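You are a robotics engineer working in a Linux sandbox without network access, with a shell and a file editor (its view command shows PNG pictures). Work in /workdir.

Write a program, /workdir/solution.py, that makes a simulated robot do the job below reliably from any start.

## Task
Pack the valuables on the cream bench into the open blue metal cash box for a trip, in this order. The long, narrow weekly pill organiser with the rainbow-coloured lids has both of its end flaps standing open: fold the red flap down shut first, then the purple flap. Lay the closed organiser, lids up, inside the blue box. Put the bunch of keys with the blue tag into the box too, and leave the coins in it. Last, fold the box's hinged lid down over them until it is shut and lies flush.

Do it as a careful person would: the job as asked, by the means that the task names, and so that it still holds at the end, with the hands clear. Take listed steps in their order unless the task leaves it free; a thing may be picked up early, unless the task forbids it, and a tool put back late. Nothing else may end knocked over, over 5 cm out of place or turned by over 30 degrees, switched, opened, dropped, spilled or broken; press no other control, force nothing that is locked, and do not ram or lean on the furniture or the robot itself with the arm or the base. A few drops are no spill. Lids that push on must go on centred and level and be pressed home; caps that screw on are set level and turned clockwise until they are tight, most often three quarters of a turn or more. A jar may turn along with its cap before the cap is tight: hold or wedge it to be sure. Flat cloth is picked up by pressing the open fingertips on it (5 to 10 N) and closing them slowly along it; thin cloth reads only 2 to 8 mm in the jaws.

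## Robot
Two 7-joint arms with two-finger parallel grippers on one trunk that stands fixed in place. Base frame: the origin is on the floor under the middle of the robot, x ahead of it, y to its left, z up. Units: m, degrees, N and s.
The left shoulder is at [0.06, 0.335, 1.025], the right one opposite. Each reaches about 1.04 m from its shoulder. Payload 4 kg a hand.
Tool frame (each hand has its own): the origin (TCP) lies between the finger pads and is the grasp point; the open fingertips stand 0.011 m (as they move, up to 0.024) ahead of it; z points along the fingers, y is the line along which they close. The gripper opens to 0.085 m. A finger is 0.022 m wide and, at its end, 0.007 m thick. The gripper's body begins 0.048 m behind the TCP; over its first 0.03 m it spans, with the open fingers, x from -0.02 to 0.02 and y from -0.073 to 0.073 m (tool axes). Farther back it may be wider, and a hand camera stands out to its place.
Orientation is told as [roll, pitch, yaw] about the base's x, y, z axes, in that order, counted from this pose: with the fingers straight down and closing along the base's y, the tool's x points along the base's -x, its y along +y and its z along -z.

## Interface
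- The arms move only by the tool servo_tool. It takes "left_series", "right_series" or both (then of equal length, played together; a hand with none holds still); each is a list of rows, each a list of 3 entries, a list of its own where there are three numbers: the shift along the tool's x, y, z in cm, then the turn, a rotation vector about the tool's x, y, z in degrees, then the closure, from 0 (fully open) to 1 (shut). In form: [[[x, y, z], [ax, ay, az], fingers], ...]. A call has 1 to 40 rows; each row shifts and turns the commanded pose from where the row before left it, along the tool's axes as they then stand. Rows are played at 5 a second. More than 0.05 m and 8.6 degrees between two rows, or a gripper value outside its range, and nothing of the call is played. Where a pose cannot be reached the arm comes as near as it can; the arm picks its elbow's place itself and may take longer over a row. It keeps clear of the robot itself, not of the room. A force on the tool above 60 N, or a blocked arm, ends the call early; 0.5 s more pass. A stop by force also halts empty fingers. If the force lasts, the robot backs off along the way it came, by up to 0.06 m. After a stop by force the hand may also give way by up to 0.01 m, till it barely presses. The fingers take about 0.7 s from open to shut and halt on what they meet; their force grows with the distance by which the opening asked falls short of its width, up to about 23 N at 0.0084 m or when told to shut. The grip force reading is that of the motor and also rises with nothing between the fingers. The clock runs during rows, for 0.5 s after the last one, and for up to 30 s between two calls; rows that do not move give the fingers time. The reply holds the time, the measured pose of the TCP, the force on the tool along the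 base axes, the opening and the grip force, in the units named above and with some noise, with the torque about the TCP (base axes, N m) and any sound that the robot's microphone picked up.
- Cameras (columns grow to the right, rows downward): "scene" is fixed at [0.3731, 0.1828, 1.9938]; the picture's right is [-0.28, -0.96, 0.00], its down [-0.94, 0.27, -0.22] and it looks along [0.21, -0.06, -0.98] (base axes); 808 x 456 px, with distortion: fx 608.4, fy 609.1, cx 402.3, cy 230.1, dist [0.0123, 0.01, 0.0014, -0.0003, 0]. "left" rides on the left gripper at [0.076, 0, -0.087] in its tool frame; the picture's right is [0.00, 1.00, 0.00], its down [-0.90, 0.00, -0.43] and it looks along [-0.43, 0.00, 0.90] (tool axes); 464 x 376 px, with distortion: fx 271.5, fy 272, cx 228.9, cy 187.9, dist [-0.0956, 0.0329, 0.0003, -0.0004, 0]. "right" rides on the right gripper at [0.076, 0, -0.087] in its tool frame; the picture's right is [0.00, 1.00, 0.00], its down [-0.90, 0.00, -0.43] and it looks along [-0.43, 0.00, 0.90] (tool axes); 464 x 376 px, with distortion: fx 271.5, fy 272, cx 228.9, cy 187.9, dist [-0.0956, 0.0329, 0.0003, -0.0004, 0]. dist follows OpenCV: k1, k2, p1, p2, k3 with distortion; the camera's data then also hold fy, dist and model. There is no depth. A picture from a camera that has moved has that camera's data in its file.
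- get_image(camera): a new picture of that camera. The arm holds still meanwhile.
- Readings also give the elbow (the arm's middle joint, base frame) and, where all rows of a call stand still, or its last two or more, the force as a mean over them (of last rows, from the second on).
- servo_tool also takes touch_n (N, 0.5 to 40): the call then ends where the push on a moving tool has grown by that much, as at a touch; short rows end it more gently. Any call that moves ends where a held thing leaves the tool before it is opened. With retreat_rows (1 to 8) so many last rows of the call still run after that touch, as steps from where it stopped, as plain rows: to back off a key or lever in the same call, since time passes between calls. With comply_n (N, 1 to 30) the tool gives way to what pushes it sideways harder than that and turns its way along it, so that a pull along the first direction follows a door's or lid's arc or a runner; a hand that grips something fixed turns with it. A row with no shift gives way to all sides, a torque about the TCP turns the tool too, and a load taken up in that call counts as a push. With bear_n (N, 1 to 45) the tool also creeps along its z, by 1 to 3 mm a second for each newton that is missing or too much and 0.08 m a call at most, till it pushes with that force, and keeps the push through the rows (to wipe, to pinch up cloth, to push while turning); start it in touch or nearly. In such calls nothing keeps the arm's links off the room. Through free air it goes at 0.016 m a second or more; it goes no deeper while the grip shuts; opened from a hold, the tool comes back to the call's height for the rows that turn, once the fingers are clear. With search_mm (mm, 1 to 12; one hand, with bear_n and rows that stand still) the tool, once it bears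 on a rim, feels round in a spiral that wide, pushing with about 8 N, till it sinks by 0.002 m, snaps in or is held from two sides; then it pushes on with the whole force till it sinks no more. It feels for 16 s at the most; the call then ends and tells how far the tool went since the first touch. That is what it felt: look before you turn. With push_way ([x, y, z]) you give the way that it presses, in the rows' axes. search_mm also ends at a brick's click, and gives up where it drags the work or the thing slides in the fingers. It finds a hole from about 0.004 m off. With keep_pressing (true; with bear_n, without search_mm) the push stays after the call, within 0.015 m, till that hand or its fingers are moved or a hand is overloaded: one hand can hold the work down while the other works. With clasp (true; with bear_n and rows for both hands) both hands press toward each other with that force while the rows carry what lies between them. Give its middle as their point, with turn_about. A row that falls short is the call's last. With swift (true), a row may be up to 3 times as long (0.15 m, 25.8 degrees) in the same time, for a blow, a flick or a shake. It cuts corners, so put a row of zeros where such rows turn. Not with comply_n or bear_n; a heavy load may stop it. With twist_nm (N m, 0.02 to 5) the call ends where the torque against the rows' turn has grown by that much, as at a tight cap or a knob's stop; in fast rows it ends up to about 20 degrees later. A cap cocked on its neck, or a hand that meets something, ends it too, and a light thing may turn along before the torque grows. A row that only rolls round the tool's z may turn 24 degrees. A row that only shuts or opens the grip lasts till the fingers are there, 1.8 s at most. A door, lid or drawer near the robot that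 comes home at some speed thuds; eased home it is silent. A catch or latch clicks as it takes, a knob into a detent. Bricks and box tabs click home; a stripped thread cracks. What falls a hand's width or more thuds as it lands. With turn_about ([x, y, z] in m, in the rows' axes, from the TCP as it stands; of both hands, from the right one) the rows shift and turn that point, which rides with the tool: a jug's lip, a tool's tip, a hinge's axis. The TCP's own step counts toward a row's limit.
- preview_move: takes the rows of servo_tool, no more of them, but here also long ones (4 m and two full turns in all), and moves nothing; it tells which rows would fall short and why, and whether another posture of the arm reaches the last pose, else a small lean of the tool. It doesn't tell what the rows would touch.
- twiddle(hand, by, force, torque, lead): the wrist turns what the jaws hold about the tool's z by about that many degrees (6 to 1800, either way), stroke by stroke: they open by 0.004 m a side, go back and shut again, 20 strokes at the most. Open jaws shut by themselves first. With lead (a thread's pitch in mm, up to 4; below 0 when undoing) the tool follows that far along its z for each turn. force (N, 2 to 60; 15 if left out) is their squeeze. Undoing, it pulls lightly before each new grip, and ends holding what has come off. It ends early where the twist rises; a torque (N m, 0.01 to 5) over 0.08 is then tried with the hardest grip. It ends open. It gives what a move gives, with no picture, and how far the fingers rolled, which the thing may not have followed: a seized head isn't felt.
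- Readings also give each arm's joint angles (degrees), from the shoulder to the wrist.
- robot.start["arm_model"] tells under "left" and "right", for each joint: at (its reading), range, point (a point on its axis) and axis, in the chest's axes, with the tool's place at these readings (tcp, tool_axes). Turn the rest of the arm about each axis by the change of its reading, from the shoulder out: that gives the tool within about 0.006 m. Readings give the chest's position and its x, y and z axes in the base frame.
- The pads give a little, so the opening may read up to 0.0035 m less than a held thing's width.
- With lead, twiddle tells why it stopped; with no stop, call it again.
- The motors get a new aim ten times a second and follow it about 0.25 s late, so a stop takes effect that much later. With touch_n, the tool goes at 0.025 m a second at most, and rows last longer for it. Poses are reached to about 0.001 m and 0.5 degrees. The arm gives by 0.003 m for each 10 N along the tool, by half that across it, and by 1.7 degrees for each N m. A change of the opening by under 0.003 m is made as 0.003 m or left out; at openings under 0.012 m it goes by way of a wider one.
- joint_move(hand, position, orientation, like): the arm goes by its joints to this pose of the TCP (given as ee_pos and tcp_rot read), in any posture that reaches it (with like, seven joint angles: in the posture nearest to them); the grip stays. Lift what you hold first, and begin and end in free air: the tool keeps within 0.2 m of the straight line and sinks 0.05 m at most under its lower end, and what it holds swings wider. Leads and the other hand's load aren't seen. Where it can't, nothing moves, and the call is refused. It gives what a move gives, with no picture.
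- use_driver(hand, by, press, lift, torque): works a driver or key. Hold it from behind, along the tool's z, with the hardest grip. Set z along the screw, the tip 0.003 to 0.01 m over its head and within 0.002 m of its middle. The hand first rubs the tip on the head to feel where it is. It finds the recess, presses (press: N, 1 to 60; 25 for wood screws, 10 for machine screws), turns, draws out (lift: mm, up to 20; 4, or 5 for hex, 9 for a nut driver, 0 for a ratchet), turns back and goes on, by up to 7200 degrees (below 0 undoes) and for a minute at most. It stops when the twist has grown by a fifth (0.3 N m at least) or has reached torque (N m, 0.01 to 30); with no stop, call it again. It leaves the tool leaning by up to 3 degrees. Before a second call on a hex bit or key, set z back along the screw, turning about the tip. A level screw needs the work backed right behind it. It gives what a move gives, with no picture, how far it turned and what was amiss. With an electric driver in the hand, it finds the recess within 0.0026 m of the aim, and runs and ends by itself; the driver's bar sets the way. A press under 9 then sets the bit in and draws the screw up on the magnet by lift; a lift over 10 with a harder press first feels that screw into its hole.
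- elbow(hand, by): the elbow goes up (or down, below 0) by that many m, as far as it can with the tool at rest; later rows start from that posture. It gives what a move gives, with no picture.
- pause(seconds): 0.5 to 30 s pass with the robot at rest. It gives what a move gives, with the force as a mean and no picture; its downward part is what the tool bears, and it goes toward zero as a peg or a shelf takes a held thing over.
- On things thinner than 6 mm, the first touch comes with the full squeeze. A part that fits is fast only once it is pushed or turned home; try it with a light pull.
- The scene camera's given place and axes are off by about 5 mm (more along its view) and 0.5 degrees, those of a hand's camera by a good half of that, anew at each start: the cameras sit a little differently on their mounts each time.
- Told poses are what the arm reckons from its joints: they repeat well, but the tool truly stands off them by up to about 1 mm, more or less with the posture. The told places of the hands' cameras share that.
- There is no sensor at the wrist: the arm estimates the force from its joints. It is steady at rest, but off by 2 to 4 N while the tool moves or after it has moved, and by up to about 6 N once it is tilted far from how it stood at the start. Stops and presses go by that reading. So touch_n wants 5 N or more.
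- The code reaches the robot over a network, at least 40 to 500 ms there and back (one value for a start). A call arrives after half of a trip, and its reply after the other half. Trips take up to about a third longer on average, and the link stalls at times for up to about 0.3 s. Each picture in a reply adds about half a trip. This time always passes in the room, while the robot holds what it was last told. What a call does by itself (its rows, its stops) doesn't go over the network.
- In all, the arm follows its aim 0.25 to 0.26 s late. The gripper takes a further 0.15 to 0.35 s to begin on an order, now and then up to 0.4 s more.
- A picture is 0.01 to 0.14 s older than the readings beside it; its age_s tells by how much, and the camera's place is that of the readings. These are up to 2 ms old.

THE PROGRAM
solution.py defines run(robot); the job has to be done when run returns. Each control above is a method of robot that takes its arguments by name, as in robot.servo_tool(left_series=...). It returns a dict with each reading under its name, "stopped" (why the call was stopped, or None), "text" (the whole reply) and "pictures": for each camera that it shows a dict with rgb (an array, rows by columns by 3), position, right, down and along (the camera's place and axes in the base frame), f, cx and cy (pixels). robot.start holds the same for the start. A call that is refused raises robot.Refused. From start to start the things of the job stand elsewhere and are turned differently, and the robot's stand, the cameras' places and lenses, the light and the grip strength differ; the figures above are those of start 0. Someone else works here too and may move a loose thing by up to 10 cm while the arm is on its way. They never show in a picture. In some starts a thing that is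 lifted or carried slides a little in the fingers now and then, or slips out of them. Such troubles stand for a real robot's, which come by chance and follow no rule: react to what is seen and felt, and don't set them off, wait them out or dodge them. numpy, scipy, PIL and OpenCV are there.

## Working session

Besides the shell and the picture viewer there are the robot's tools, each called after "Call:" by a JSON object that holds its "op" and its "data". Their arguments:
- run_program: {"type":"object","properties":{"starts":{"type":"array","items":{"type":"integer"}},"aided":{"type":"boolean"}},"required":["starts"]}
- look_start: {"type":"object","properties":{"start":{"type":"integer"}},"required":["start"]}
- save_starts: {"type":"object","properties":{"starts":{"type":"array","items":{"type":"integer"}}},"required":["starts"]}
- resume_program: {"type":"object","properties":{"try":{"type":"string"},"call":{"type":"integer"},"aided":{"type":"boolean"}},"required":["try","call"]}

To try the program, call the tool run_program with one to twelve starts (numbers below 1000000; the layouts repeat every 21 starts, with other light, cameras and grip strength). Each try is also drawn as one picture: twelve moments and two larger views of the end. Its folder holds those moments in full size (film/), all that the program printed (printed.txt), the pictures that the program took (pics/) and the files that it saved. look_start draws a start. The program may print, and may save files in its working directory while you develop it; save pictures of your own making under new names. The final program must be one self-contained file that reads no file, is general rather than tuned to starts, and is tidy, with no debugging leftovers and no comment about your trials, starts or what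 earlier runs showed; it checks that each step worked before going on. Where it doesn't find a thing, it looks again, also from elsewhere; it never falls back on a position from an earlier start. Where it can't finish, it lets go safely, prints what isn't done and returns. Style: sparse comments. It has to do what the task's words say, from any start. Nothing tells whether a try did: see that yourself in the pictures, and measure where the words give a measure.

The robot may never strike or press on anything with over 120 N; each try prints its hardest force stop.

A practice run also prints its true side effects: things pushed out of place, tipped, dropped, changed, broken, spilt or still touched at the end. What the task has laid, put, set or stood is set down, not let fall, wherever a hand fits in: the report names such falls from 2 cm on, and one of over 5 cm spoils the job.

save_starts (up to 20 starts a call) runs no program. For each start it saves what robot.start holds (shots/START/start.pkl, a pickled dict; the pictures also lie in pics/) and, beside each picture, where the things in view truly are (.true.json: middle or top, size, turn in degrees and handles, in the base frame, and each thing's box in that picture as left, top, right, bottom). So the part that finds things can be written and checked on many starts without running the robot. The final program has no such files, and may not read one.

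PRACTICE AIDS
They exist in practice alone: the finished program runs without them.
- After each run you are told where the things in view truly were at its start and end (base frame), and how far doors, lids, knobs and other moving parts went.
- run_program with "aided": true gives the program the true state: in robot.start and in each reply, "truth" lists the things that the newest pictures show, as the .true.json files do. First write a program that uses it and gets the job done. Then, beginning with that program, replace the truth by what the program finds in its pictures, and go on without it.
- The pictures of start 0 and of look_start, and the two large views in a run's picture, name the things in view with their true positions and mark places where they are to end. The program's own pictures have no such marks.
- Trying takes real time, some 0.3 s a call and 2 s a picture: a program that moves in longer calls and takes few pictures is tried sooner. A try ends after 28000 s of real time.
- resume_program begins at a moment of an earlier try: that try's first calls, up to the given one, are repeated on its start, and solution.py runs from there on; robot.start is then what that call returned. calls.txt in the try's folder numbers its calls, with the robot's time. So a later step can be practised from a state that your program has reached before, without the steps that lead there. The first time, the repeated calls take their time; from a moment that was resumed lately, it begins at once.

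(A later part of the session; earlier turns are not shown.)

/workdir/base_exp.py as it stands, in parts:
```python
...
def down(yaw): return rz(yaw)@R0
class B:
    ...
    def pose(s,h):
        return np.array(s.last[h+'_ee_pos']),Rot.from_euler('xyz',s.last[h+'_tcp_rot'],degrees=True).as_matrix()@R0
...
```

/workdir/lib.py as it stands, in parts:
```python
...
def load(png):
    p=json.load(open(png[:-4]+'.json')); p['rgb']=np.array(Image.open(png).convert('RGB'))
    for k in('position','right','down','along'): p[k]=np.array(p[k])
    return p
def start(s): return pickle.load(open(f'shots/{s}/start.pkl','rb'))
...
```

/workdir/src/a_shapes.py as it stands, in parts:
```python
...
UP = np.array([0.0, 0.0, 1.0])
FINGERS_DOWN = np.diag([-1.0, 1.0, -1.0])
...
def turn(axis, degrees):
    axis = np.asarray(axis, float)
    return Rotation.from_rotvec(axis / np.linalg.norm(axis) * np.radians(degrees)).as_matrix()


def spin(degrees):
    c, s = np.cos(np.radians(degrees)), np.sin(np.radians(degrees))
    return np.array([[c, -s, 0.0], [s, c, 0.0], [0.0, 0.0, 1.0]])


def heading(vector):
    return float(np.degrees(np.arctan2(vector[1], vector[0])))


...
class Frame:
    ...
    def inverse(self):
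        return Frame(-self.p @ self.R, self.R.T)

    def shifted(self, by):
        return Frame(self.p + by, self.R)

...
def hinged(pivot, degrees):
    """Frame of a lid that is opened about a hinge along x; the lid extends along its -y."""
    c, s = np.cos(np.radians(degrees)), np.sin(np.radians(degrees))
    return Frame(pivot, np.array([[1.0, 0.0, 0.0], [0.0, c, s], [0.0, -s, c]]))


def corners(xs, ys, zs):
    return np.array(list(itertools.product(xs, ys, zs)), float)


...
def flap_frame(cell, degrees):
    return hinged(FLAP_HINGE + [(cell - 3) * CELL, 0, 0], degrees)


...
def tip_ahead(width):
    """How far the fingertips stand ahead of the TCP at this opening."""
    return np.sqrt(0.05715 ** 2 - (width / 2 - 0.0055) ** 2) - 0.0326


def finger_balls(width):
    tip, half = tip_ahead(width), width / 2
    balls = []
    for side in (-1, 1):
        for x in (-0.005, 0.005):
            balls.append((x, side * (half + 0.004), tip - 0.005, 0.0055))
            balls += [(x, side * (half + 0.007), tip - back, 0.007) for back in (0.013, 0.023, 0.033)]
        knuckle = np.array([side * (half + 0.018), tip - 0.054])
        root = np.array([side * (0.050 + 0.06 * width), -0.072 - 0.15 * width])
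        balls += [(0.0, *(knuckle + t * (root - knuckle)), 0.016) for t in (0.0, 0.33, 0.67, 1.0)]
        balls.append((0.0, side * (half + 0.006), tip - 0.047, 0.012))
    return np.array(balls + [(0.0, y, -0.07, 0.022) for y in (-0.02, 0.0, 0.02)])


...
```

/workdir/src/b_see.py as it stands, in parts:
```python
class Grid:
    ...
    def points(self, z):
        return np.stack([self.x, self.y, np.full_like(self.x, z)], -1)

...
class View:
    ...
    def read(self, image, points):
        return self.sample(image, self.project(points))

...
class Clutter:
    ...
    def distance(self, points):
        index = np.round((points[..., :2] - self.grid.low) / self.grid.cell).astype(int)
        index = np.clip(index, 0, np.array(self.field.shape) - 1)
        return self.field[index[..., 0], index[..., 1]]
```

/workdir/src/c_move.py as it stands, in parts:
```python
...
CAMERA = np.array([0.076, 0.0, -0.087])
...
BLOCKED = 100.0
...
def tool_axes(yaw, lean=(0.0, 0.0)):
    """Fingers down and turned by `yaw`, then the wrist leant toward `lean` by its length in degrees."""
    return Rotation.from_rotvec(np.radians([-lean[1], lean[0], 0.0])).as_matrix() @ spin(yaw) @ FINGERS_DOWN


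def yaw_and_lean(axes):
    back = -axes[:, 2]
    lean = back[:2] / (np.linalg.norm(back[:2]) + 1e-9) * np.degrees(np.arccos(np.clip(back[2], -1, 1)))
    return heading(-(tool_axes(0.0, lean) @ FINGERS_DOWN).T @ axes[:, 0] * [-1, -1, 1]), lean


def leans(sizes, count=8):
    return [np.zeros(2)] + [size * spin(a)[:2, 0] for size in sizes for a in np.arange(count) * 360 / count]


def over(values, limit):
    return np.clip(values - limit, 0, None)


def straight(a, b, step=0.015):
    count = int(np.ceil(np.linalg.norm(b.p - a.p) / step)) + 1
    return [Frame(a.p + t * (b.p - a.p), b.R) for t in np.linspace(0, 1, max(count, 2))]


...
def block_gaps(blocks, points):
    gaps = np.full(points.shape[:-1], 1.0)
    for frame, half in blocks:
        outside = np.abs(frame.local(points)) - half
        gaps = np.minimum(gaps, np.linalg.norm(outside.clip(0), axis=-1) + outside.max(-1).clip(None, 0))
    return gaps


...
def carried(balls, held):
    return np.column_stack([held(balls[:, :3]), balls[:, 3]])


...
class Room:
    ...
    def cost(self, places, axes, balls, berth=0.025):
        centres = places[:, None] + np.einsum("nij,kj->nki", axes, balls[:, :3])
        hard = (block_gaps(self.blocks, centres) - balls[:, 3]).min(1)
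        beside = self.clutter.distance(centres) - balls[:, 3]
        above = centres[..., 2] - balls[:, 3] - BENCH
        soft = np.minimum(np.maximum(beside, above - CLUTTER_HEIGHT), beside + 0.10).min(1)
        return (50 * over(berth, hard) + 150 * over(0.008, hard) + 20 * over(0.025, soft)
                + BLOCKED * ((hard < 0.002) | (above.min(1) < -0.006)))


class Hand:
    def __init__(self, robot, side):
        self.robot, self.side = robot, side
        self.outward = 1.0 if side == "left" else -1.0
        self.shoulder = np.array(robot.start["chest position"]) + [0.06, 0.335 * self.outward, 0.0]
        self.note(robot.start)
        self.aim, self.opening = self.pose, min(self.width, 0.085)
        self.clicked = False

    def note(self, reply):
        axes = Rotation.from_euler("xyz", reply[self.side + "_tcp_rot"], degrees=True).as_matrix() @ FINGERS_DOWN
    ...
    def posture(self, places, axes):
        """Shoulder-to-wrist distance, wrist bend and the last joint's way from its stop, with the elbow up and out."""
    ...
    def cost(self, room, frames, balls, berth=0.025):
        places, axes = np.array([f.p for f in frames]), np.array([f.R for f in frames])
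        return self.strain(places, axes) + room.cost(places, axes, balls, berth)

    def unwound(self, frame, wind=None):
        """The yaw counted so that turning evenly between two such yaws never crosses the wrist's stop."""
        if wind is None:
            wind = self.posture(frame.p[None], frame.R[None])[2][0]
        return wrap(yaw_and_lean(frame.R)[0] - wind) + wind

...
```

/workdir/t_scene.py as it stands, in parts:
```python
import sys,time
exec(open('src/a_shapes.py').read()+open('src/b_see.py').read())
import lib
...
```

```bash
cd /workdir && python3 - <<'E'
import json
t=json.load(open('shots/5/pics/000_scene.true.json'))
for x in t['things']:
    if any(k in x['name'] for k in('pill','cash','key')): print(x)
print([k for k in t if k!='things'])
import pickle
s=pickle.load(open('shots/5/start.pkl','rb'))
print([k for k in s]); print(s['arm_model']['left'])
print({k:v for k,v in s['pictures']['left'].items() if k!='rgb'})
E
```

```text
{'name': 'monday lid of the pill box', 'centre': [0.581, 0.325, 0.858], 'handles': [[0.587, 0.33, 0.878]], 'moves': 'turns', 'axis': [-0.6, 0.8, 0.0], 'pivot': [0.576, 0.321, 0.835], 'now': 110.0, 'shut_open': [0.0, 110.0], 'box': [473, 118, 487, 138]}
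{'name': 'sunday lid of the pill box', 'centre': [0.688, 0.182, 0.858], 'handles': [[0.694, 0.187, 0.878]], 'moves': 'turns', 'axis': [-0.6, 0.8, 0.0], 'pivot': [0.682, 0.178, 0.835], 'now': 110.0, 'shut_open': [0.0, 110.0], 'box': [496, 189, 511, 207]}
{'name': 'weekly pill box', 'centre': [0.613, 0.238, 0.821], 'size': [0.21, 0.04, 0.022], 'yaw': -53.0, 'tilt': 0, 'foot_top_z': [0.81, 0.832], 'box': [457, 128, 500, 214]}
{'name': 'cash box', 'top': [0.62, -0.113, 0.814], 'size': [0.229, 0.147], 'yaw': -91.0}
{'name': 'bunch of keys', 'centre': [0.602, -0.298, 0.813], 'size': [0.07, 0.064, 0.007], 'yaw': -29.0, 'tilt': 0, 'foot_top_z': [0.81, 0.817], 'box': [383, 372, 414, 404]}
{'name': 'cash box lid', 'centre': [0.75, -0.116, 0.944], 'handles': [[0.757, -0.116, 1.03]], 'moves': 'turns', 'axis': [0.02, 1.0, 0.0], 'pivot': [0.706, -0.115, 0.864], 'now': 105.0, 'shut_open': [0.0, 105.0], 'box': [451, 270, 537, 404]}
{'name': 'tuesday lid of the pill box', 'centre': [0.574, 0.283, 0.834], 'handles': [[0.558, 0.271, 0.834]], 'moves': 'turns', 'axis': [-0.6, 0.8, 0.0], 'pivot': [0.594, 0.297, 0.835], 'now': -0.0, 'shut_open': [0.0, 110.0], 'box': [458, 139, 481, 155]}
{'name': 'wednesday lid of the pill box', 'centre': [0.592, 0.259, 0.834], 'handles': [[0.575, 0.247, 0.834]], 'moves': 'turns', 'axis': [-0.6, 0.8, 0.0], 'pivot': [0.611, 0.274, 0.835], 'now': -0.0, 'shut_open': [0.0, 110.0], 'box': [462, 151, 484, 166]}
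{'name': 'thursday lid of the pill box', 'centre': [0.61, 0.235, 0.834], 'handles': [[0.593, 0.223, 0.834]], 'moves': 'turns', 'axis': [-0.6, 0.8, 0.0], 'pivot': [0.629, 0.25, 0.835], 'now': -0.0, 'shut_open': [0.0, 110.0], 'box': [466, 161, 488, 177]}
{'name': 'cash box', 'centre': [0.62, -0.113, 0.836], 'size': [0.25, 0.168, 0.053], 'yaw': -91.0, 'tilt': 0, 'foot_top_z': [0.81, 0.863], 'box': [377, 243, 487, 378]}
{'name': 'friday lid of the pill box', 'centre': [0.628, 0.212, 0.834], 'handles': [[0.611, 0.199, 0.834]], 'moves': 'turns', 'axis': [-0.6, 0.8, 0.0], 'pivot': [0.647, 0.226, 0.835], 'now': -0.0, 'shut_open': [0.0, 110.0], 'box': [470, 172, 492, 189]}
{'name': 'saturday lid of the pill box', 'centre': [0.645, 0.188, 0.834], 'handles': [[0.628, 0.175, 0.834]], 'moves': 'turns', 'axis': [-0.6, 0.8, 0.0], 'pivot': [0.665, 0.202, 0.835], 'now': -0.0, 'shut_open': [0.0, 110.0], 'box': [474, 185, 496, 200]}
['time_s']
['stopped', 'text', 'time', 'left_ee_pos', 'left_tcp_rot', 'left_contact_force', 'left_wrist_torque', 'left_gripper_width', 'left_grasp_force', 'left_joint angles', 'left_elbow', 'right_ee_pos', 'right_tcp_rot', 'right_contact_force', 'right_wrist_torque', 'right_gripper_width', 'right_grasp_force', 'right_joint angles', 'right_elbow', 'chest position', 'chest axes', 'pictures', 'arm_model']
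{'at': [-47.08, 20.59, -90.11, 74.96, 21.26, 104.04, 142.35], 'range': [[-175.0, 175.0], [-126.0, 126.0], [-175.0, 175.0], [2.0, 145.0], [-175.0, 175.0], [-117.0, 117.0], [-175.0, 175.0]], 'point': [[0.06, 0.33, -0.1284], [0.0561, 0.3337, 0.0], [0.1018, 0.3922, 0.1969], [0.1481, 0.442, 0.3961], [0.3041, 0.3142, 0.4492], [0.3854, 0.2514, 0.475], [0.3854, 0.2511, 0.3075]], 'axis': [[0.0, 0.0, -1.0], [-0.7323, 0.681, 0.0], [0.2394, 0.2575, 0.9361], [0.6389, 0.6843, -0.3516], [0.7682, -0.5921, 0.2436], [0.6104, 0.7921, 0.0001], [0.0009, -0.0005, -1.0]], 'slides': [False, False, False, False, False, False, False], 'tcp': [0.3855, 0.2511, 0.1655], 'tool_axes': [[-1.0, -0.0004, -0.0009], [-0.0004, 1.0, -0.0005], [0.0009, -0.0005, -1.0]]}
{'position': array([0.3096, 0.2514, 1.2772]), 'right': array([-7.e-04,  1.e+00,  4.e-04]), 'down': array([9.022e-01, 5.000e-04, 4.314e-01]), 'along': array([ 4.314e-01,  7.000e-04, -9.022e-01]), 'f': 271.5, 'cx': 228.9, 'cy': 187.9, 'fy': 272.0, 'dist': array([-0.0956,  0.0329,  0.0003, -0.0004,  0.    ]), 'model': 'radial', 'age_s': 0.025}
```

```bash
cd /workdir && sed -n '/^def run/,$p' runs/006_start5/solution.py; echo ------; sed -n '/^def run/,$p' runs/007_start12/solution.py; cat runs/007_start12/printed.txt | head -40; cat runs/008_start12/printed.txt
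```

```text
def run(robot):
    b=B(robot)
    T=b.truth
    def st(cam='left'):
        b.pic(cam)
        p=T['weekly pill box'];k=T['bunch of keys'];x=T['cash box']
        print('    org',p['centre'],p['yaw'],p.get('tilt'),[ (n[:3],t['now']) for n,t in T.items() if 'lid' in n and abs(t['now'])>0.1],'keys',k['centre'],k['yaw'],k['tilt'],'box',x['top'],x['yaw'])
    c=np.array(T['weekly pill box']['centre']); yaw=T['weekly pill box']['yaw']
    c[2]=0.81
    F=rz(yaw)
    b.go('right',[([0.45,-0.45,1.14],down(-40))])
    R=down(yaw+180)
    b.go('left',[([c[0],c[1],1.0],R,1.0)])
    for sx in (-0.089,0.089):
        def P(y,z): return c+F@[sx,y,z+0.024]
        b.go('left',[(P(0.06,0.10),R),(P(0.055,0.058),R)],step=0.02); 
        b.go('left',[(P(y,z),R) for y,z in [(0.035,0.06),(0.022,0.062),(0.006,0.057),(-0.006,0.046),(-0.012,0.034)]],step=0.008)
        r=b.go('left',[(P(-0.012,0.018),R)],step=0.002,touch_n=20,say='press'); st()
        b.go('left',[(P(-0.008,0.1),R)])
    st()
    c=np.array(T['weekly pill box']['centre']); yaw=T['weekly pill box']['yaw']; c[2]=0.81; F=rz(yaw); R=down(yaw+180)
    g=c+F@[0,-0.004,0.004+tip(0.048)]
    b.go('left',[(g+[0,0,0.08],R,cl(0.07))]); b.go('left',[(g,R)],step=0.02,say='down')
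    b.go('left',[(g,R,1.0)],say='shut');st()
    b.go('left',[(g+[0,0,0.1],R)],step=0.02,say='lift');st()
    bc=np.array(T['cash box']['top']); by=T['cash box']['yaw']; G=rz(by); R=down(by+180)
    d=bc+G@[0,-0.024,0.006+tip(0.048)]
    b.go('left',[(d+[0,0,0.1],R)],step=0.03,say='over');st()
    b.go('left',[(d+[0,0,0.008],R)],step=0.01,say='in');st()
    b.go('left',[(d-[0,0,0.008],R)],step=0.002,touch_n=5,say='set');st()
    d=b.cmd['left'][0]
    b.go('left',[(d,R,cl(0.06))],say='open');st()
    b.go('left',[(d+[0,0,0.12],R)],step=0.02,say='out');st()
    b.go('left',[([0.5,0.3,1.1],down(90))])
    k=np.array(T['bunch of keys']['centre']); ky=T['bunch of keys']['yaw']; k[2]=0.81; R=down(ky)
    g=k+rz(ky)@[-0.008,0,0]
    b.go('right',[(g+[0,0,0.15],R,cl(0.062))]); st('right')
    b.go('right',[(g+[0,0,0.03],R)],step=0.02,say='down')
    b.go('right',[(g+[0,0,0.01],R)],step=0.002,touch_n=5,say='touch'); print(b.cmd['right'][0][2]-0.81,tip(0.062))
    g=g+[0,0,tip(0.042)+0.001]
    b.go('right',[(g,R)]);b.go('right',[(g,R,1.0)],say='shut');st('right')
    b.go('right',[(g+[0,0,0.1],R)],step=0.02,say='lift');st('right')
    R=down(by+90-15)
    d=bc+G@[0.03,0.032,0.003+tip(0.042)]
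    b.go('right',[(d+[0,0,0.1],R)],step=0.03,say='over');st('right')
    b.go('right',[(d,R)],step=0.01,say='in');st('right')
    b.go('right',[(d,R,cl(0.058))],say='open');st('right')
    b.go('right',[(d+[0,0,0.12],R)],step=0.02,say='out');st('right')
    b.go('right',[([0.55,-0.25,1.12],down(-20),1.0)]); st('right')
------
def run(robot):
    b=B(robot)
    T=b.truth
    def st(cam='right'):
        b.pic(cam)
        k=T['bunch of keys']
        print('    keys',k['centre'],k['yaw'],k['tilt'],k['size'])
    # side views of the right gripper
    b.go('right',[([0.5,-0.1,1.15],down(-90))])
    RL=rax([1,0,0],-65)@down(90)
    b.go('left',[([0.5,0.3,1.2],down(90)),([0.5,0.13,1.13],RL)],say='view')
    for w in (0.085,0.06,0.0):
        b.go('right',[([0.5,-0.1,1.15],down(-90),cl(w))]); b.pic('left')
    b.go('right',[([0.5,-0.1,1.15],down(-180),0)]); b.pic('left')
    b.go('right',[([0.5,-0.1,1.05],down(-180),0)]); b.pic('left')
    b.go('right',[([0.5,-0.1,1.05],down(-270),0)]); b.pic('left')
    b.go('right',[([0.5,-0.2,1.15],down(-170),0)])
    b.go('left',[([0.5,0.3,1.2],down(90))])
    for da,dx,w0 in ((0,-0.008,0.085),(0,-0.008,0.06),(0,-0.012,0.06),(90,0,0.085),(45,0,0.085)):
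        k=np.array(T['bunch of keys']['centre']); ky=T['bunch of keys']['yaw']; k[2]=0.81; R=down(ky+da)
        g=k+rz(ky)@[dx,0,0]
        b.go('right',[(g+[0,0,0.1],R,cl(w0))])
        b.go('right',[(g+[0,0,0.033],R)],step=0.02)
        b.go('right',[(g+[0,0,0.005],R)],step=0.002,touch_n=5); print('##',da,dx,w0,round(b.cmd['right'][0][2]-0.81,4),round(tip(w0),4))
        g=g+[0,0,tip(0.042 if da==0 else 0.068)+0.001]
        b.go('right',[(g,R)]);b.go('right',[(g,R,1.0)],say='shut');st('right')
        b.go('right',[(g+[0,0,0.05],R)],step=0.02,say='lift');st('right')
        b.go('right',[(g,R)],step=0.02);b.go('right',[(g,R,0)]);b.go('right',[(g+[0,0,0.1],R)]);st()
view l e [ 0.5 -0.5  0.3] F [1.4, 1.5, -0.9] w 0.0853 0.0  
 r e [0.3 0.7 5.8] F [-0.1, -0.5, 0.9] w 0.0853 0.3 stopped in row 15 (right hand): the force on the tool changed by as much as was asked; the 
## 0 -0.008 0.085 0.0108 0.011
shut r e [ 0.2 -0.8  1.8] F [-1.9, 0.3, 2.9] w 0.0367 33.5  
    keys [0.654, -0.421, 0.813] -155.0 0 [0.07, 0.064, 0.007]
lift r e [-0.5 -0.5 -0.2] F [-0.8, -1.1, 0.2] w 0.0367 33.5  
    keys [0.654, -0.421, 0.862] -156.0 0 [0.07, 0.064, 0.007]
    keys [0.652, -0.418, 0.813] -155.0 0 [0.07, 0.064, 0.007]
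 r e [ 0.2 -0.1 13.8] F [-1.0, -0.3, 1.9] w 0.0605 0.1 stopped in row 10 (right hand): the force on the tool changed by as much as was asked; the 
## 0 -0.008 0.06 0.0188 0.019
shut r e [-0.1 -0.6  1.9] F [-2.0, -0.4, 1.9] w 0.0367 33.7  
    keys [0.651, -0.411, 0.813] -158.0 0 [0.07, 0.064, 0.007]
lift r e [-0.4  0.2 -0. ] F [0.0, -0.2, -1.4] w 0.0367 33.3  
    keys [0.651, -0.411, 0.862] -158.0 0 [0.07, 0.064, 0.007]
    keys [0.651, -0.411, 0.813] -158.0 0 [0.07, 0.064, 0.007]
 r e [-0.6 -0.6 14.1] F [-0.5, -1.2, 0.9] w 0.06 0.2 stopped in row 10 (right hand): the force on the tool changed by as much as was asked; the 
## 0 -0.012 0.06 0.0191 0.019
shut r e [0.5 0.8 2.1] F [-0.5, -0.9, 2.0] w 0.0355 32.5  
    keys [0.65, -0.404, 0.814] -168.0 1 [0.07, 0.064, 0.007]
lift r e [-0.2 -0.3 -0.3] F [0.3, -0.1, -2.1] w 0.0355 32.2  
    keys [0.649, -0.405, 0.862] -168.0 1 [0.07, 0.064, 0.007]
    keys [0.649, -0.405, 0.813] -168.0 0 [0.07, 0.064, 0.007]
 r e [0.8 0.6 5.8] F [-0.3, -1.1, 2.5] w 0.0853 0.3 stopped in row 14 (right hand): the force on the tool changed by as much as was asked; the 
## 90 0 0.085 0.0108 0.011
shut r e [-0.4 -0.4  0.1] F [-0.7, -1.5, -1.0] w 0.07 33.9  
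    keys [0.649, -0.405, 0.814] -168.0 1 [0.07, 0.064, 0.007]
lift r e [ 0.2 -0.1  1.2] F [-1.5, -1.3, -2.1] w 0.07 33.2  
    keys [0.648, -0.405, 0.864] -168.0 1 [0.07, 0.064, 0.007]
    keys [0.649, -0.404, 0.813] -168.0 0 [0.07, 0.064, 0.007]
 r e [-0.7 -0.2  6.1] F [-1.0, -1.2, 0.8] w 0.0848 0.5 stopped in row 15 (right hand): the force on the tool changed by as much as was asked; the 
## 45 0 0.085 0.0111 0.011
shut r e [ 3.6 -0.1 12.2] F [-2.4, -0.5, 15.3] w 0.0 23.9  
    keys [0.651, -0.401, 0.813] -156.0 1 [0.07, 0.064, 0.007]
lift r e [-0.3  0.6 -0.7] F [-0.1, -0.8, -1.7] w 0.0 26.2 stopped in row 3 (right hand): the held thing left the tool; the commanded pose is now the 
    keys [0.647, -0.4, 0.813] -156.0 0 [0.07, 0.064, 0.007]
    keys [0.64, -0.395, 0.813] -155.0 0 [0.07, 0.064, 0.007]
view l e [0.2 0.  0.3] F [1.0, 0.9, -1.4] w 0.0853 0.0  
view l e [-0.4 -1.   1.2] F [0.8, 1.5, -0.4] w 0.0853 0.0  
    lid 105.0 [0.784, -0.124, 0.944] [0.654, -0.113, 0.814] -95.0
above r e [0.3 0.2 0.2] F [-2.1, -0.5, -0.3] w 0.0 24.8  
behind r e [0.3 0.7 0.1] F [-1.1, -0.6, -0.1] w 0.0 24.8  
    lid 105.0 [0.784, -0.124, 0.944] [0.654, -0.113, 0.814] -95.0
100 r e [ 0.2 -0.1  0.5] F [0.1, -0.8, -0.3] w 0.0 23.5  
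    lid 96.3 [0.771, -0.123, 0.95] [0.654, -0.113, 0.814] -95.0
90 r e [-0.2  0.6  0.5] F [0.4, 1.0, 1.0] w 0.0 24.1  
    lid 88.0 [0.758, -0.122, 0.953] [0.654, -0.113, 0.814] -95.0
80 r e [ 1.2  0.6 -1.2] F [-1.2, -0.6, -0.1] w 0.0 24.8  
    lid 77.2 [0.742, -0.121, 0.955] [0.654, -0.113, 0.814] -95.0
70 r e [-0.3  0.7  0.6] F [-1.2, 0.5, -0.5] w 0.0 24.5  click
    lid -0.0 [0.652, -0.113, 0.886] [0.654, -0.113, 0.814] -95.0
60 r e [-0.8  1.4  0.5] F [0.2, -1.3, -0.2] w 0.0 24.1  
    lid -0.0 [0.652, -0.113, 0.886] [0.654, -0.113, 0.814] -95.0
45 r e [-0.8  0.2 -0.2] F [0.4, -0.1, 0.3] w 0.0 24.0  
    lid -0.0 [0.652, -0.113, 0.886] [0.654, -0.113, 0.814] -95.0
30 r e [ 0.2  0.1 -0.3] F [0.3, -0.1, 0.3] w 0.0 24.1  
    lid -0.0 [0.652, -0.113, 0.886] [0.654, -0.113, 0.814] -95.0
15 r e [0.2 0.9 0.4] F [-0.4, -0.7, -0.1] w 0.0 24.1  
    lid -0.0 [0.652, -0.113, 0.886] [0.654, -0.113, 0.814] -95.0
press r e [ 3.6  0.9 18.4] F [-1.7, -1.6, 1.8] w 0.0 23.7 stopped in row 19 (right hand): the force on the tool changed by as much as was asked; the 
    lid -0.0 [0.652, -0.113, 0.886] [0.654, -0.113, 0.814] -95.0
0.08239999999999992
    lid -0.0 [0.652, -0.113, 0.886] [0.654, -0.113, 0.814] -95.0
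```

View /workdir/runs/006_start5/film.png

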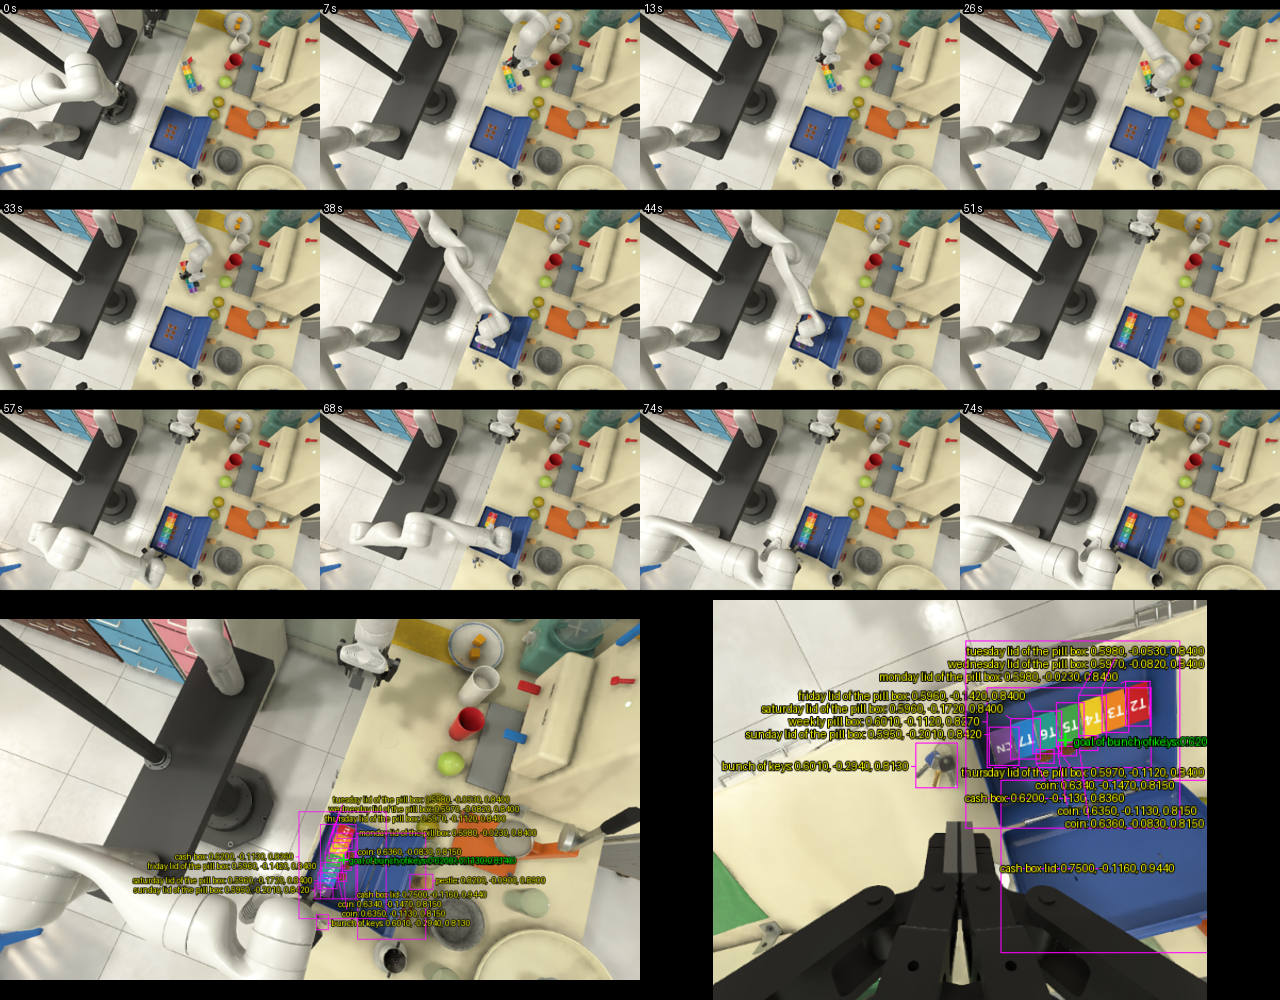

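```bash
cd /workdir && python3 - <<'E'
import re
s=open('src/c_move.py').read()
s=s.replace("""    return heading(-(tool_axes(0.0, lean) @ FINGERS_DOWN).T @ axes[:, 0] * [-1, -1, 1]), lean
""","""    return heading(-(tool_axes(0.0, lean) @ FINGERS_DOWN).T @ axes[:, 0]), lean
""")
s=s.replace('''def straight(a, b, step=0.015):
    count = int(np.ceil(np.linalg.norm(b.p - a.p) / step)) + 1
    return [Frame(a.p + t * (b.p - a.p), b.R) for t in np.linspace(0, 1, max(count, 2))]
''','''def unpacked(frames):
    return np.array([f.p for f in frames]), np.array([f.R for f in frames])


def backed(frame, by):
    return frame.shifted(-by * frame.R[:, 2])


def levelled(frame, points, z):
    """The frame, raised or lowered until the lowest of its points is at this height."""
    return frame.shifted(UP * (z - frame(points)[:, 2].min()))


def touching(axes, point, normal):
    """The pose in which the shut fingertips meet a surface with this normal at this point."""
    tips = fingertips(0.0) @ axes.T
    weights = np.exp(-(tips - tips[0]) @ normal / 0.0004)
    return Frame(point - weights @ tips / weights.sum(), axes)
''')
s=s.replace('''        beside = self.clutter.distance(centres) - balls[:, 3]
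''','''        beside = (self.clutter.distance(centres) if self.clutter else 1.0) - balls[:, 3]
''')
s=s.replace('''                + BLOCKED * ((hard < 0.002) | (above.min(1) < -0.006)))
''','''                + BLOCKED * ((hard < 0.002) | (above.min(1) < -0.006)))

    def unseen(self, frames, points):
        """For each pose of a hand, the share of the points that its camera would miss."""
        places, axes = unpacked(frames)
        eyes = places + axes @ CAMERA
        rays = points - eyes[:, None]
        local = np.einsum("nki,nij->nkj", rays, axes)
        pitch = np.degrees(np.arctan2(-local[..., 0], local[..., 2]))
        framed = (pitch > -5) & (pitch < 40) & (np.abs(local[..., 1]) < 0.55 * np.linalg.norm(local, axis=2))
        along = eyes[:, None, None] + np.linspace(0, 0.9, 12)[:, None] * rays[:, :, None]
        return 1 - (framed & (block_gaps(self.blocks, along).min(2) > 0)).mean(1)
''')
s=s.replace('''        places, axes = np.array([f.p for f in frames]), np.array([f.R for f in frames])
''','''        places, axes = unpacked(frames)
''')
open('src/c_move.py','w').write(s)
s=open('src/a_shapes.py').read()
s=s.replace('''def finger_balls(width):''','''def fingertips(width):
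    return corners((-0.011, 0.011), (-width / 2 - 0.007, width / 2 + 0.007), (tip_ahead(width),))


def finger_balls(width):''')
open('src/a_shapes.py','w').write(s)
E
python3 - <<'E'
import os; os.chdir('/workdir')
exec(open('src/a_shapes.py').read()+open('src/b_see.py').read()+open('src/c_move.py').read())
for y,l in ((30,(0,0)),(-120,(10,20)),(170,(-30,5))):
    print(y,l,yaw_and_lean(tool_axes(y,l)), np.round(tool_axes(y,l)[:,2],2))
import lib
class R: pass
for s in (0,5,11,4,12):
    r=R(); r.start=lib.start(s)
    for side in('left','right'):
        h=Hand(r,side)
        d,b,w=h.posture(h.pose.p[None],h.pose.R[None])
        print(s,side,np.round(h.pose.p,2),'d %.3f bend %.0f wind %.0f'%(d[0],b[0],w[0]),h.joints,'wind act %.0f'%(180-h.outward*h.joints[6]),'yaw',round(h.yaw),round(h.unwound(h.pose)),r.start[side+'_elbow'])
E
```

```text
30 (0, 0) (29.999999999999996, array([-0., -0.])) [ 0.  0. -1.]
-120 (10, 20) (-119.99999999999999, array([ 9.99999997, 19.99999995])) [-0.17 -0.34 -0.92]
170 (-30, 5) (170.0, array([-29.99999994,   4.99999999])) [ 0.5  -0.08 -0.86]
0 left [0.41 0.22 1.16] d 0.579 bend 98 wind 37 [-4.2, 8.4, -26.9, 76.5, 3.8, 95.9, 157.9] wind act 22 yaw 0 0 [0.118, 0.3398, 1.441]
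0 right [ 0.37 -0.07  1.18] d 0.613 bend 102 wind 303 [38.6, 12.7, -1.5, 68.2, 0.4, 99.0, 140.0] wind act 320 yaw 360 360 [0.1361, -0.277, 1.4351]
5 left [0.39 0.25 1.19] d 0.582 bend 102 wind 33 [-47.1, 20.6, -90.1, 75.0, 21.3, 104.0, 142.4] wind act 38 yaw 0 0 [0.1479, 0.442, 1.4211]
5 right [ 0.36 -0.1   1.17] d 0.596 bend 100 wind 305 [36.9, 9.5, -0.2, 73.1, 0.0, 97.4, 142.8] wind act 323 yaw 360 360 [0.1179, -0.293, 1.4397]
11 left [0.4  0.23 1.14] d 0.555 bend 94 wind 37 [-36.6, 15.0, -70.1, 81.7, 14.2, 93.0, 147.9] wind act 32 yaw 0 0 [0.1372, 0.3989, 1.433]
11 right [ 0.44 -0.14  1.14] d 0.603 bend 96 wind 316 [5.8, 18.0, -31.5, 70.1, 9.3, 94.3, 144.7] wind act 325 yaw 360 360 [0.187, -0.3232, 1.4259]
4 left [0.36 0.41 1.18] d 0.556 bend 100 wind 6 [-13.9, 0.0, 0.3, 82.6, 0.0, 97.5, -165.8] wind act 346 yaw 360 0 [0.0591, 0.335, 1.4459]
4 right [ 0.54 -0.06  1.14] d 0.697 bend 108 wind 321 [23.6, 36.9, -15.9, 37.8, 9.8, 106.1, 146.2] wind act 326 yaw 360 360 [0.293, -0.2339, 1.3621]
12 left [0.35 0.14 1.17] d 0.570 bend 98 wind 53 [26.1, 4.8, -7.8, 79.5, 0.6, 95.8, 146.2] wind act 34 yaw 0 0 [0.0931, 0.3198, 1.4439]
12 right [ 0.36 -0.11  1.2 ] d 0.613 bend 105 wind 306 [34.0, 9.1, -2.6, 68.3, 0.4, 102.6, 143.4] wind act 323 yaw 360 360 [0.1179, -0.298, 1.44]
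```

```bash
cd /workdir && cat > src/d_plan.py <<'E'


RED, PURPLE = 0, 6
SIGHT = np.array([-0.267, 0.0, 0.964])
LID_TOPS = np.array([((cell - 3) * CELL, -0.004, 0.028) for cell in range(1, 6)])
KEY_TOPS = np.array([(-0.027, 0, 0.008), (0.04, 0, 0.008), (0.0, 0.025, 0.008), (0.0, -0.025, 0.008)])
BOX_TOPS = corners((-0.13, 0.13), (-0.09, 0.07), (BOX_RIM + 0.005,))


def attitudes(yaw, sizes, every=30):
    """Tool axes all round, upright and leaning, each with a small penalty for its lean."""
    return [(0.01 * np.linalg.norm(lean), tool_axes(yaw + more, lean))
            for more in range(0, 360, every) for lean in leans(sizes)]


def vantages(room, points, distance):
    target, options = points.mean(0), []
    for (_, axes), nearer in itertools.product(attitudes(0, (15, 30, 45)), (1.0, 0.85)):
        ray = axes @ SIGHT
        options.append((3 * (1 + ray[2]) + 1 - nearer, [Frame(target - nearer * distance * ray - axes @ CAMERA, axes)]))
    return with_view(options, room, points)


def with_view(options, room, points, weight=3.0):
    missed = room.unseen([frames[0] for _, frames in options], points)
    return [(penalty + weight * share, frames) for (penalty, frames), share in zip(options, missed)]


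def flap_folds(organiser, cell):
    """Hover, start behind the flap, then the arc that takes it down."""
    options = []
    flaps = [organiser @ flap_frame(cell, degrees) for degrees in (FLAP_OPEN, 95, 75, 55, 35, 12)]
    spot = np.array([0.001 * np.sign(cell - 3), -0.036, 0.0])
    for penalty, axes in attitudes(organiser.yaw, (15, 30)):
        arc = [touching(axes, flap(spot), flap.R[:, 2]) for flap in flaps]
        start = arc[0].shifted(0.02 * organiser.R[:, 1])
        askew = 0.4 * (1 - abs(axes[:, 1] @ organiser.R[:, 1]))
        options += [(2 * penalty + askew + extra, [backed(start, height), start] + arc[1:])
                    for height, extra in ((0.06, 0.0), (0.10, 0.1))]
    return options


def grips(frame, yaw, pitches, width, height):
    """Poses with the jaws across `frame`, from either side and leant about the line they close along."""
    poses = []
    for flip, pitch in itertools.product((0, 180), pitches):
        axes = spin(yaw + flip) @ FINGERS_DOWN @ turn((0, 1, 0), pitch)
        tips = fingertips(width) @ axes.T
        centre = np.append(-(tip_ahead(width) - height - 0.002) * axes[:2, 2], height - tips[:, 2].min())
        poses.append((abs(pitch), frame @ Frame(centre, axes)))
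    return poses


def organiser_grips(organiser):
    return [(0.02 * pitch + 25 * abs(along), pose) for along in (0.0, -0.015, 0.015, -0.03, 0.03)
            for pitch, pose in grips(organiser @ Frame(np.array([along, -0.004, 0.0]), np.eye(3)), 0,
                                     range(-40, 41, 10), ORGANISER_GRIP, 0.004)]


def organiser_beds(box):
    """The two ways the organiser can lie along the box's front wall."""
    return [box @ Frame(np.array([0.0, -0.022, COIN_TOP]) + spin(yaw) @ [0, 0.004, 0], spin(yaw)) for yaw in (0, 180)]


def organiser_carries(organiser, beds):
    """Hover, grip, above the bed and in the bed."""
    options = []
    for (penalty, grip), bed in itertools.product(organiser_grips(organiser), beds):
        laid = bed @ organiser.inverse() @ grip
        options.append((penalty, [backed(grip, 0.08), grip, laid.shifted(0.072 * UP), laid]))
    return options


def key_grips(keys, lengthwise):
    yaw, width, centre = (90, KEYS_LENGTH, (0.0065, 0, 0)) if lengthwise else (0, KEYS_WIDTH, (0, 0, 0))
    return [(0.06 * pitch + extra, [backed(pose, height), pose]) for height, extra in ((0.075, 0.0), (0.055, 0.2))
            for pitch, pose in grips(keys.shifted(keys.R @ centre), yaw, range(-30, 31, 10), width, 0.0005)]


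def key_beds(room, box, held, opening):
    """Above and on the free strip of the box's floor, for keys that are held like this."""
    load, options = carried(KEY_BALLS, held), []
    lowest = np.vstack([fingertips(opening - 0.02), held(KEY_BALLS[:, :3] * [1, 1, 0])])
    spots = box(corners((-0.05, -0.025, 0.0, 0.025, 0.05), (0.03, 0.042), (0.0,)))
    for (_, axes), spot in itertools.product(attitudes(box.yaw, (12, 24), 15), spots):
        laid = levelled(Frame(spot, axes), lowest, box.p[2] + COIN_TOP + 0.0015)
        options.append((0.04 * (laid @ held).tilt, [laid.shifted(0.075 * UP), laid]))
    crowding = room.cost(*unpacked([frames[1] for _, frames in options]), load, 0.012)
    return [(penalty + more, frames) for (penalty, frames), more in zip(options, crowding)]


LID_ARC = (95, 85, 76, 68, 62)


def lid_pushes(box, angle):
    """Hover, start behind the lid's top edge, then the push that tips it over."""
    options = []
    for (penalty, axes), along in itertools.product(attitudes(box.yaw, (15, 30, 45)), (-0.07, -0.035, 0, 0.035, 0.07)):
        lids = [box @ hinged(BOX_HINGE, min(degrees, angle)) for degrees in (angle,) + LID_ARC]
        arc = [levelled(Frame(lid((along, -0.165, LID_DEPTH)), axes), fingertips(0.0) * 0, 0) for lid in lids]
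        options.append((penalty, arc))
    return options
E
echo
```

```text
(no output)
```

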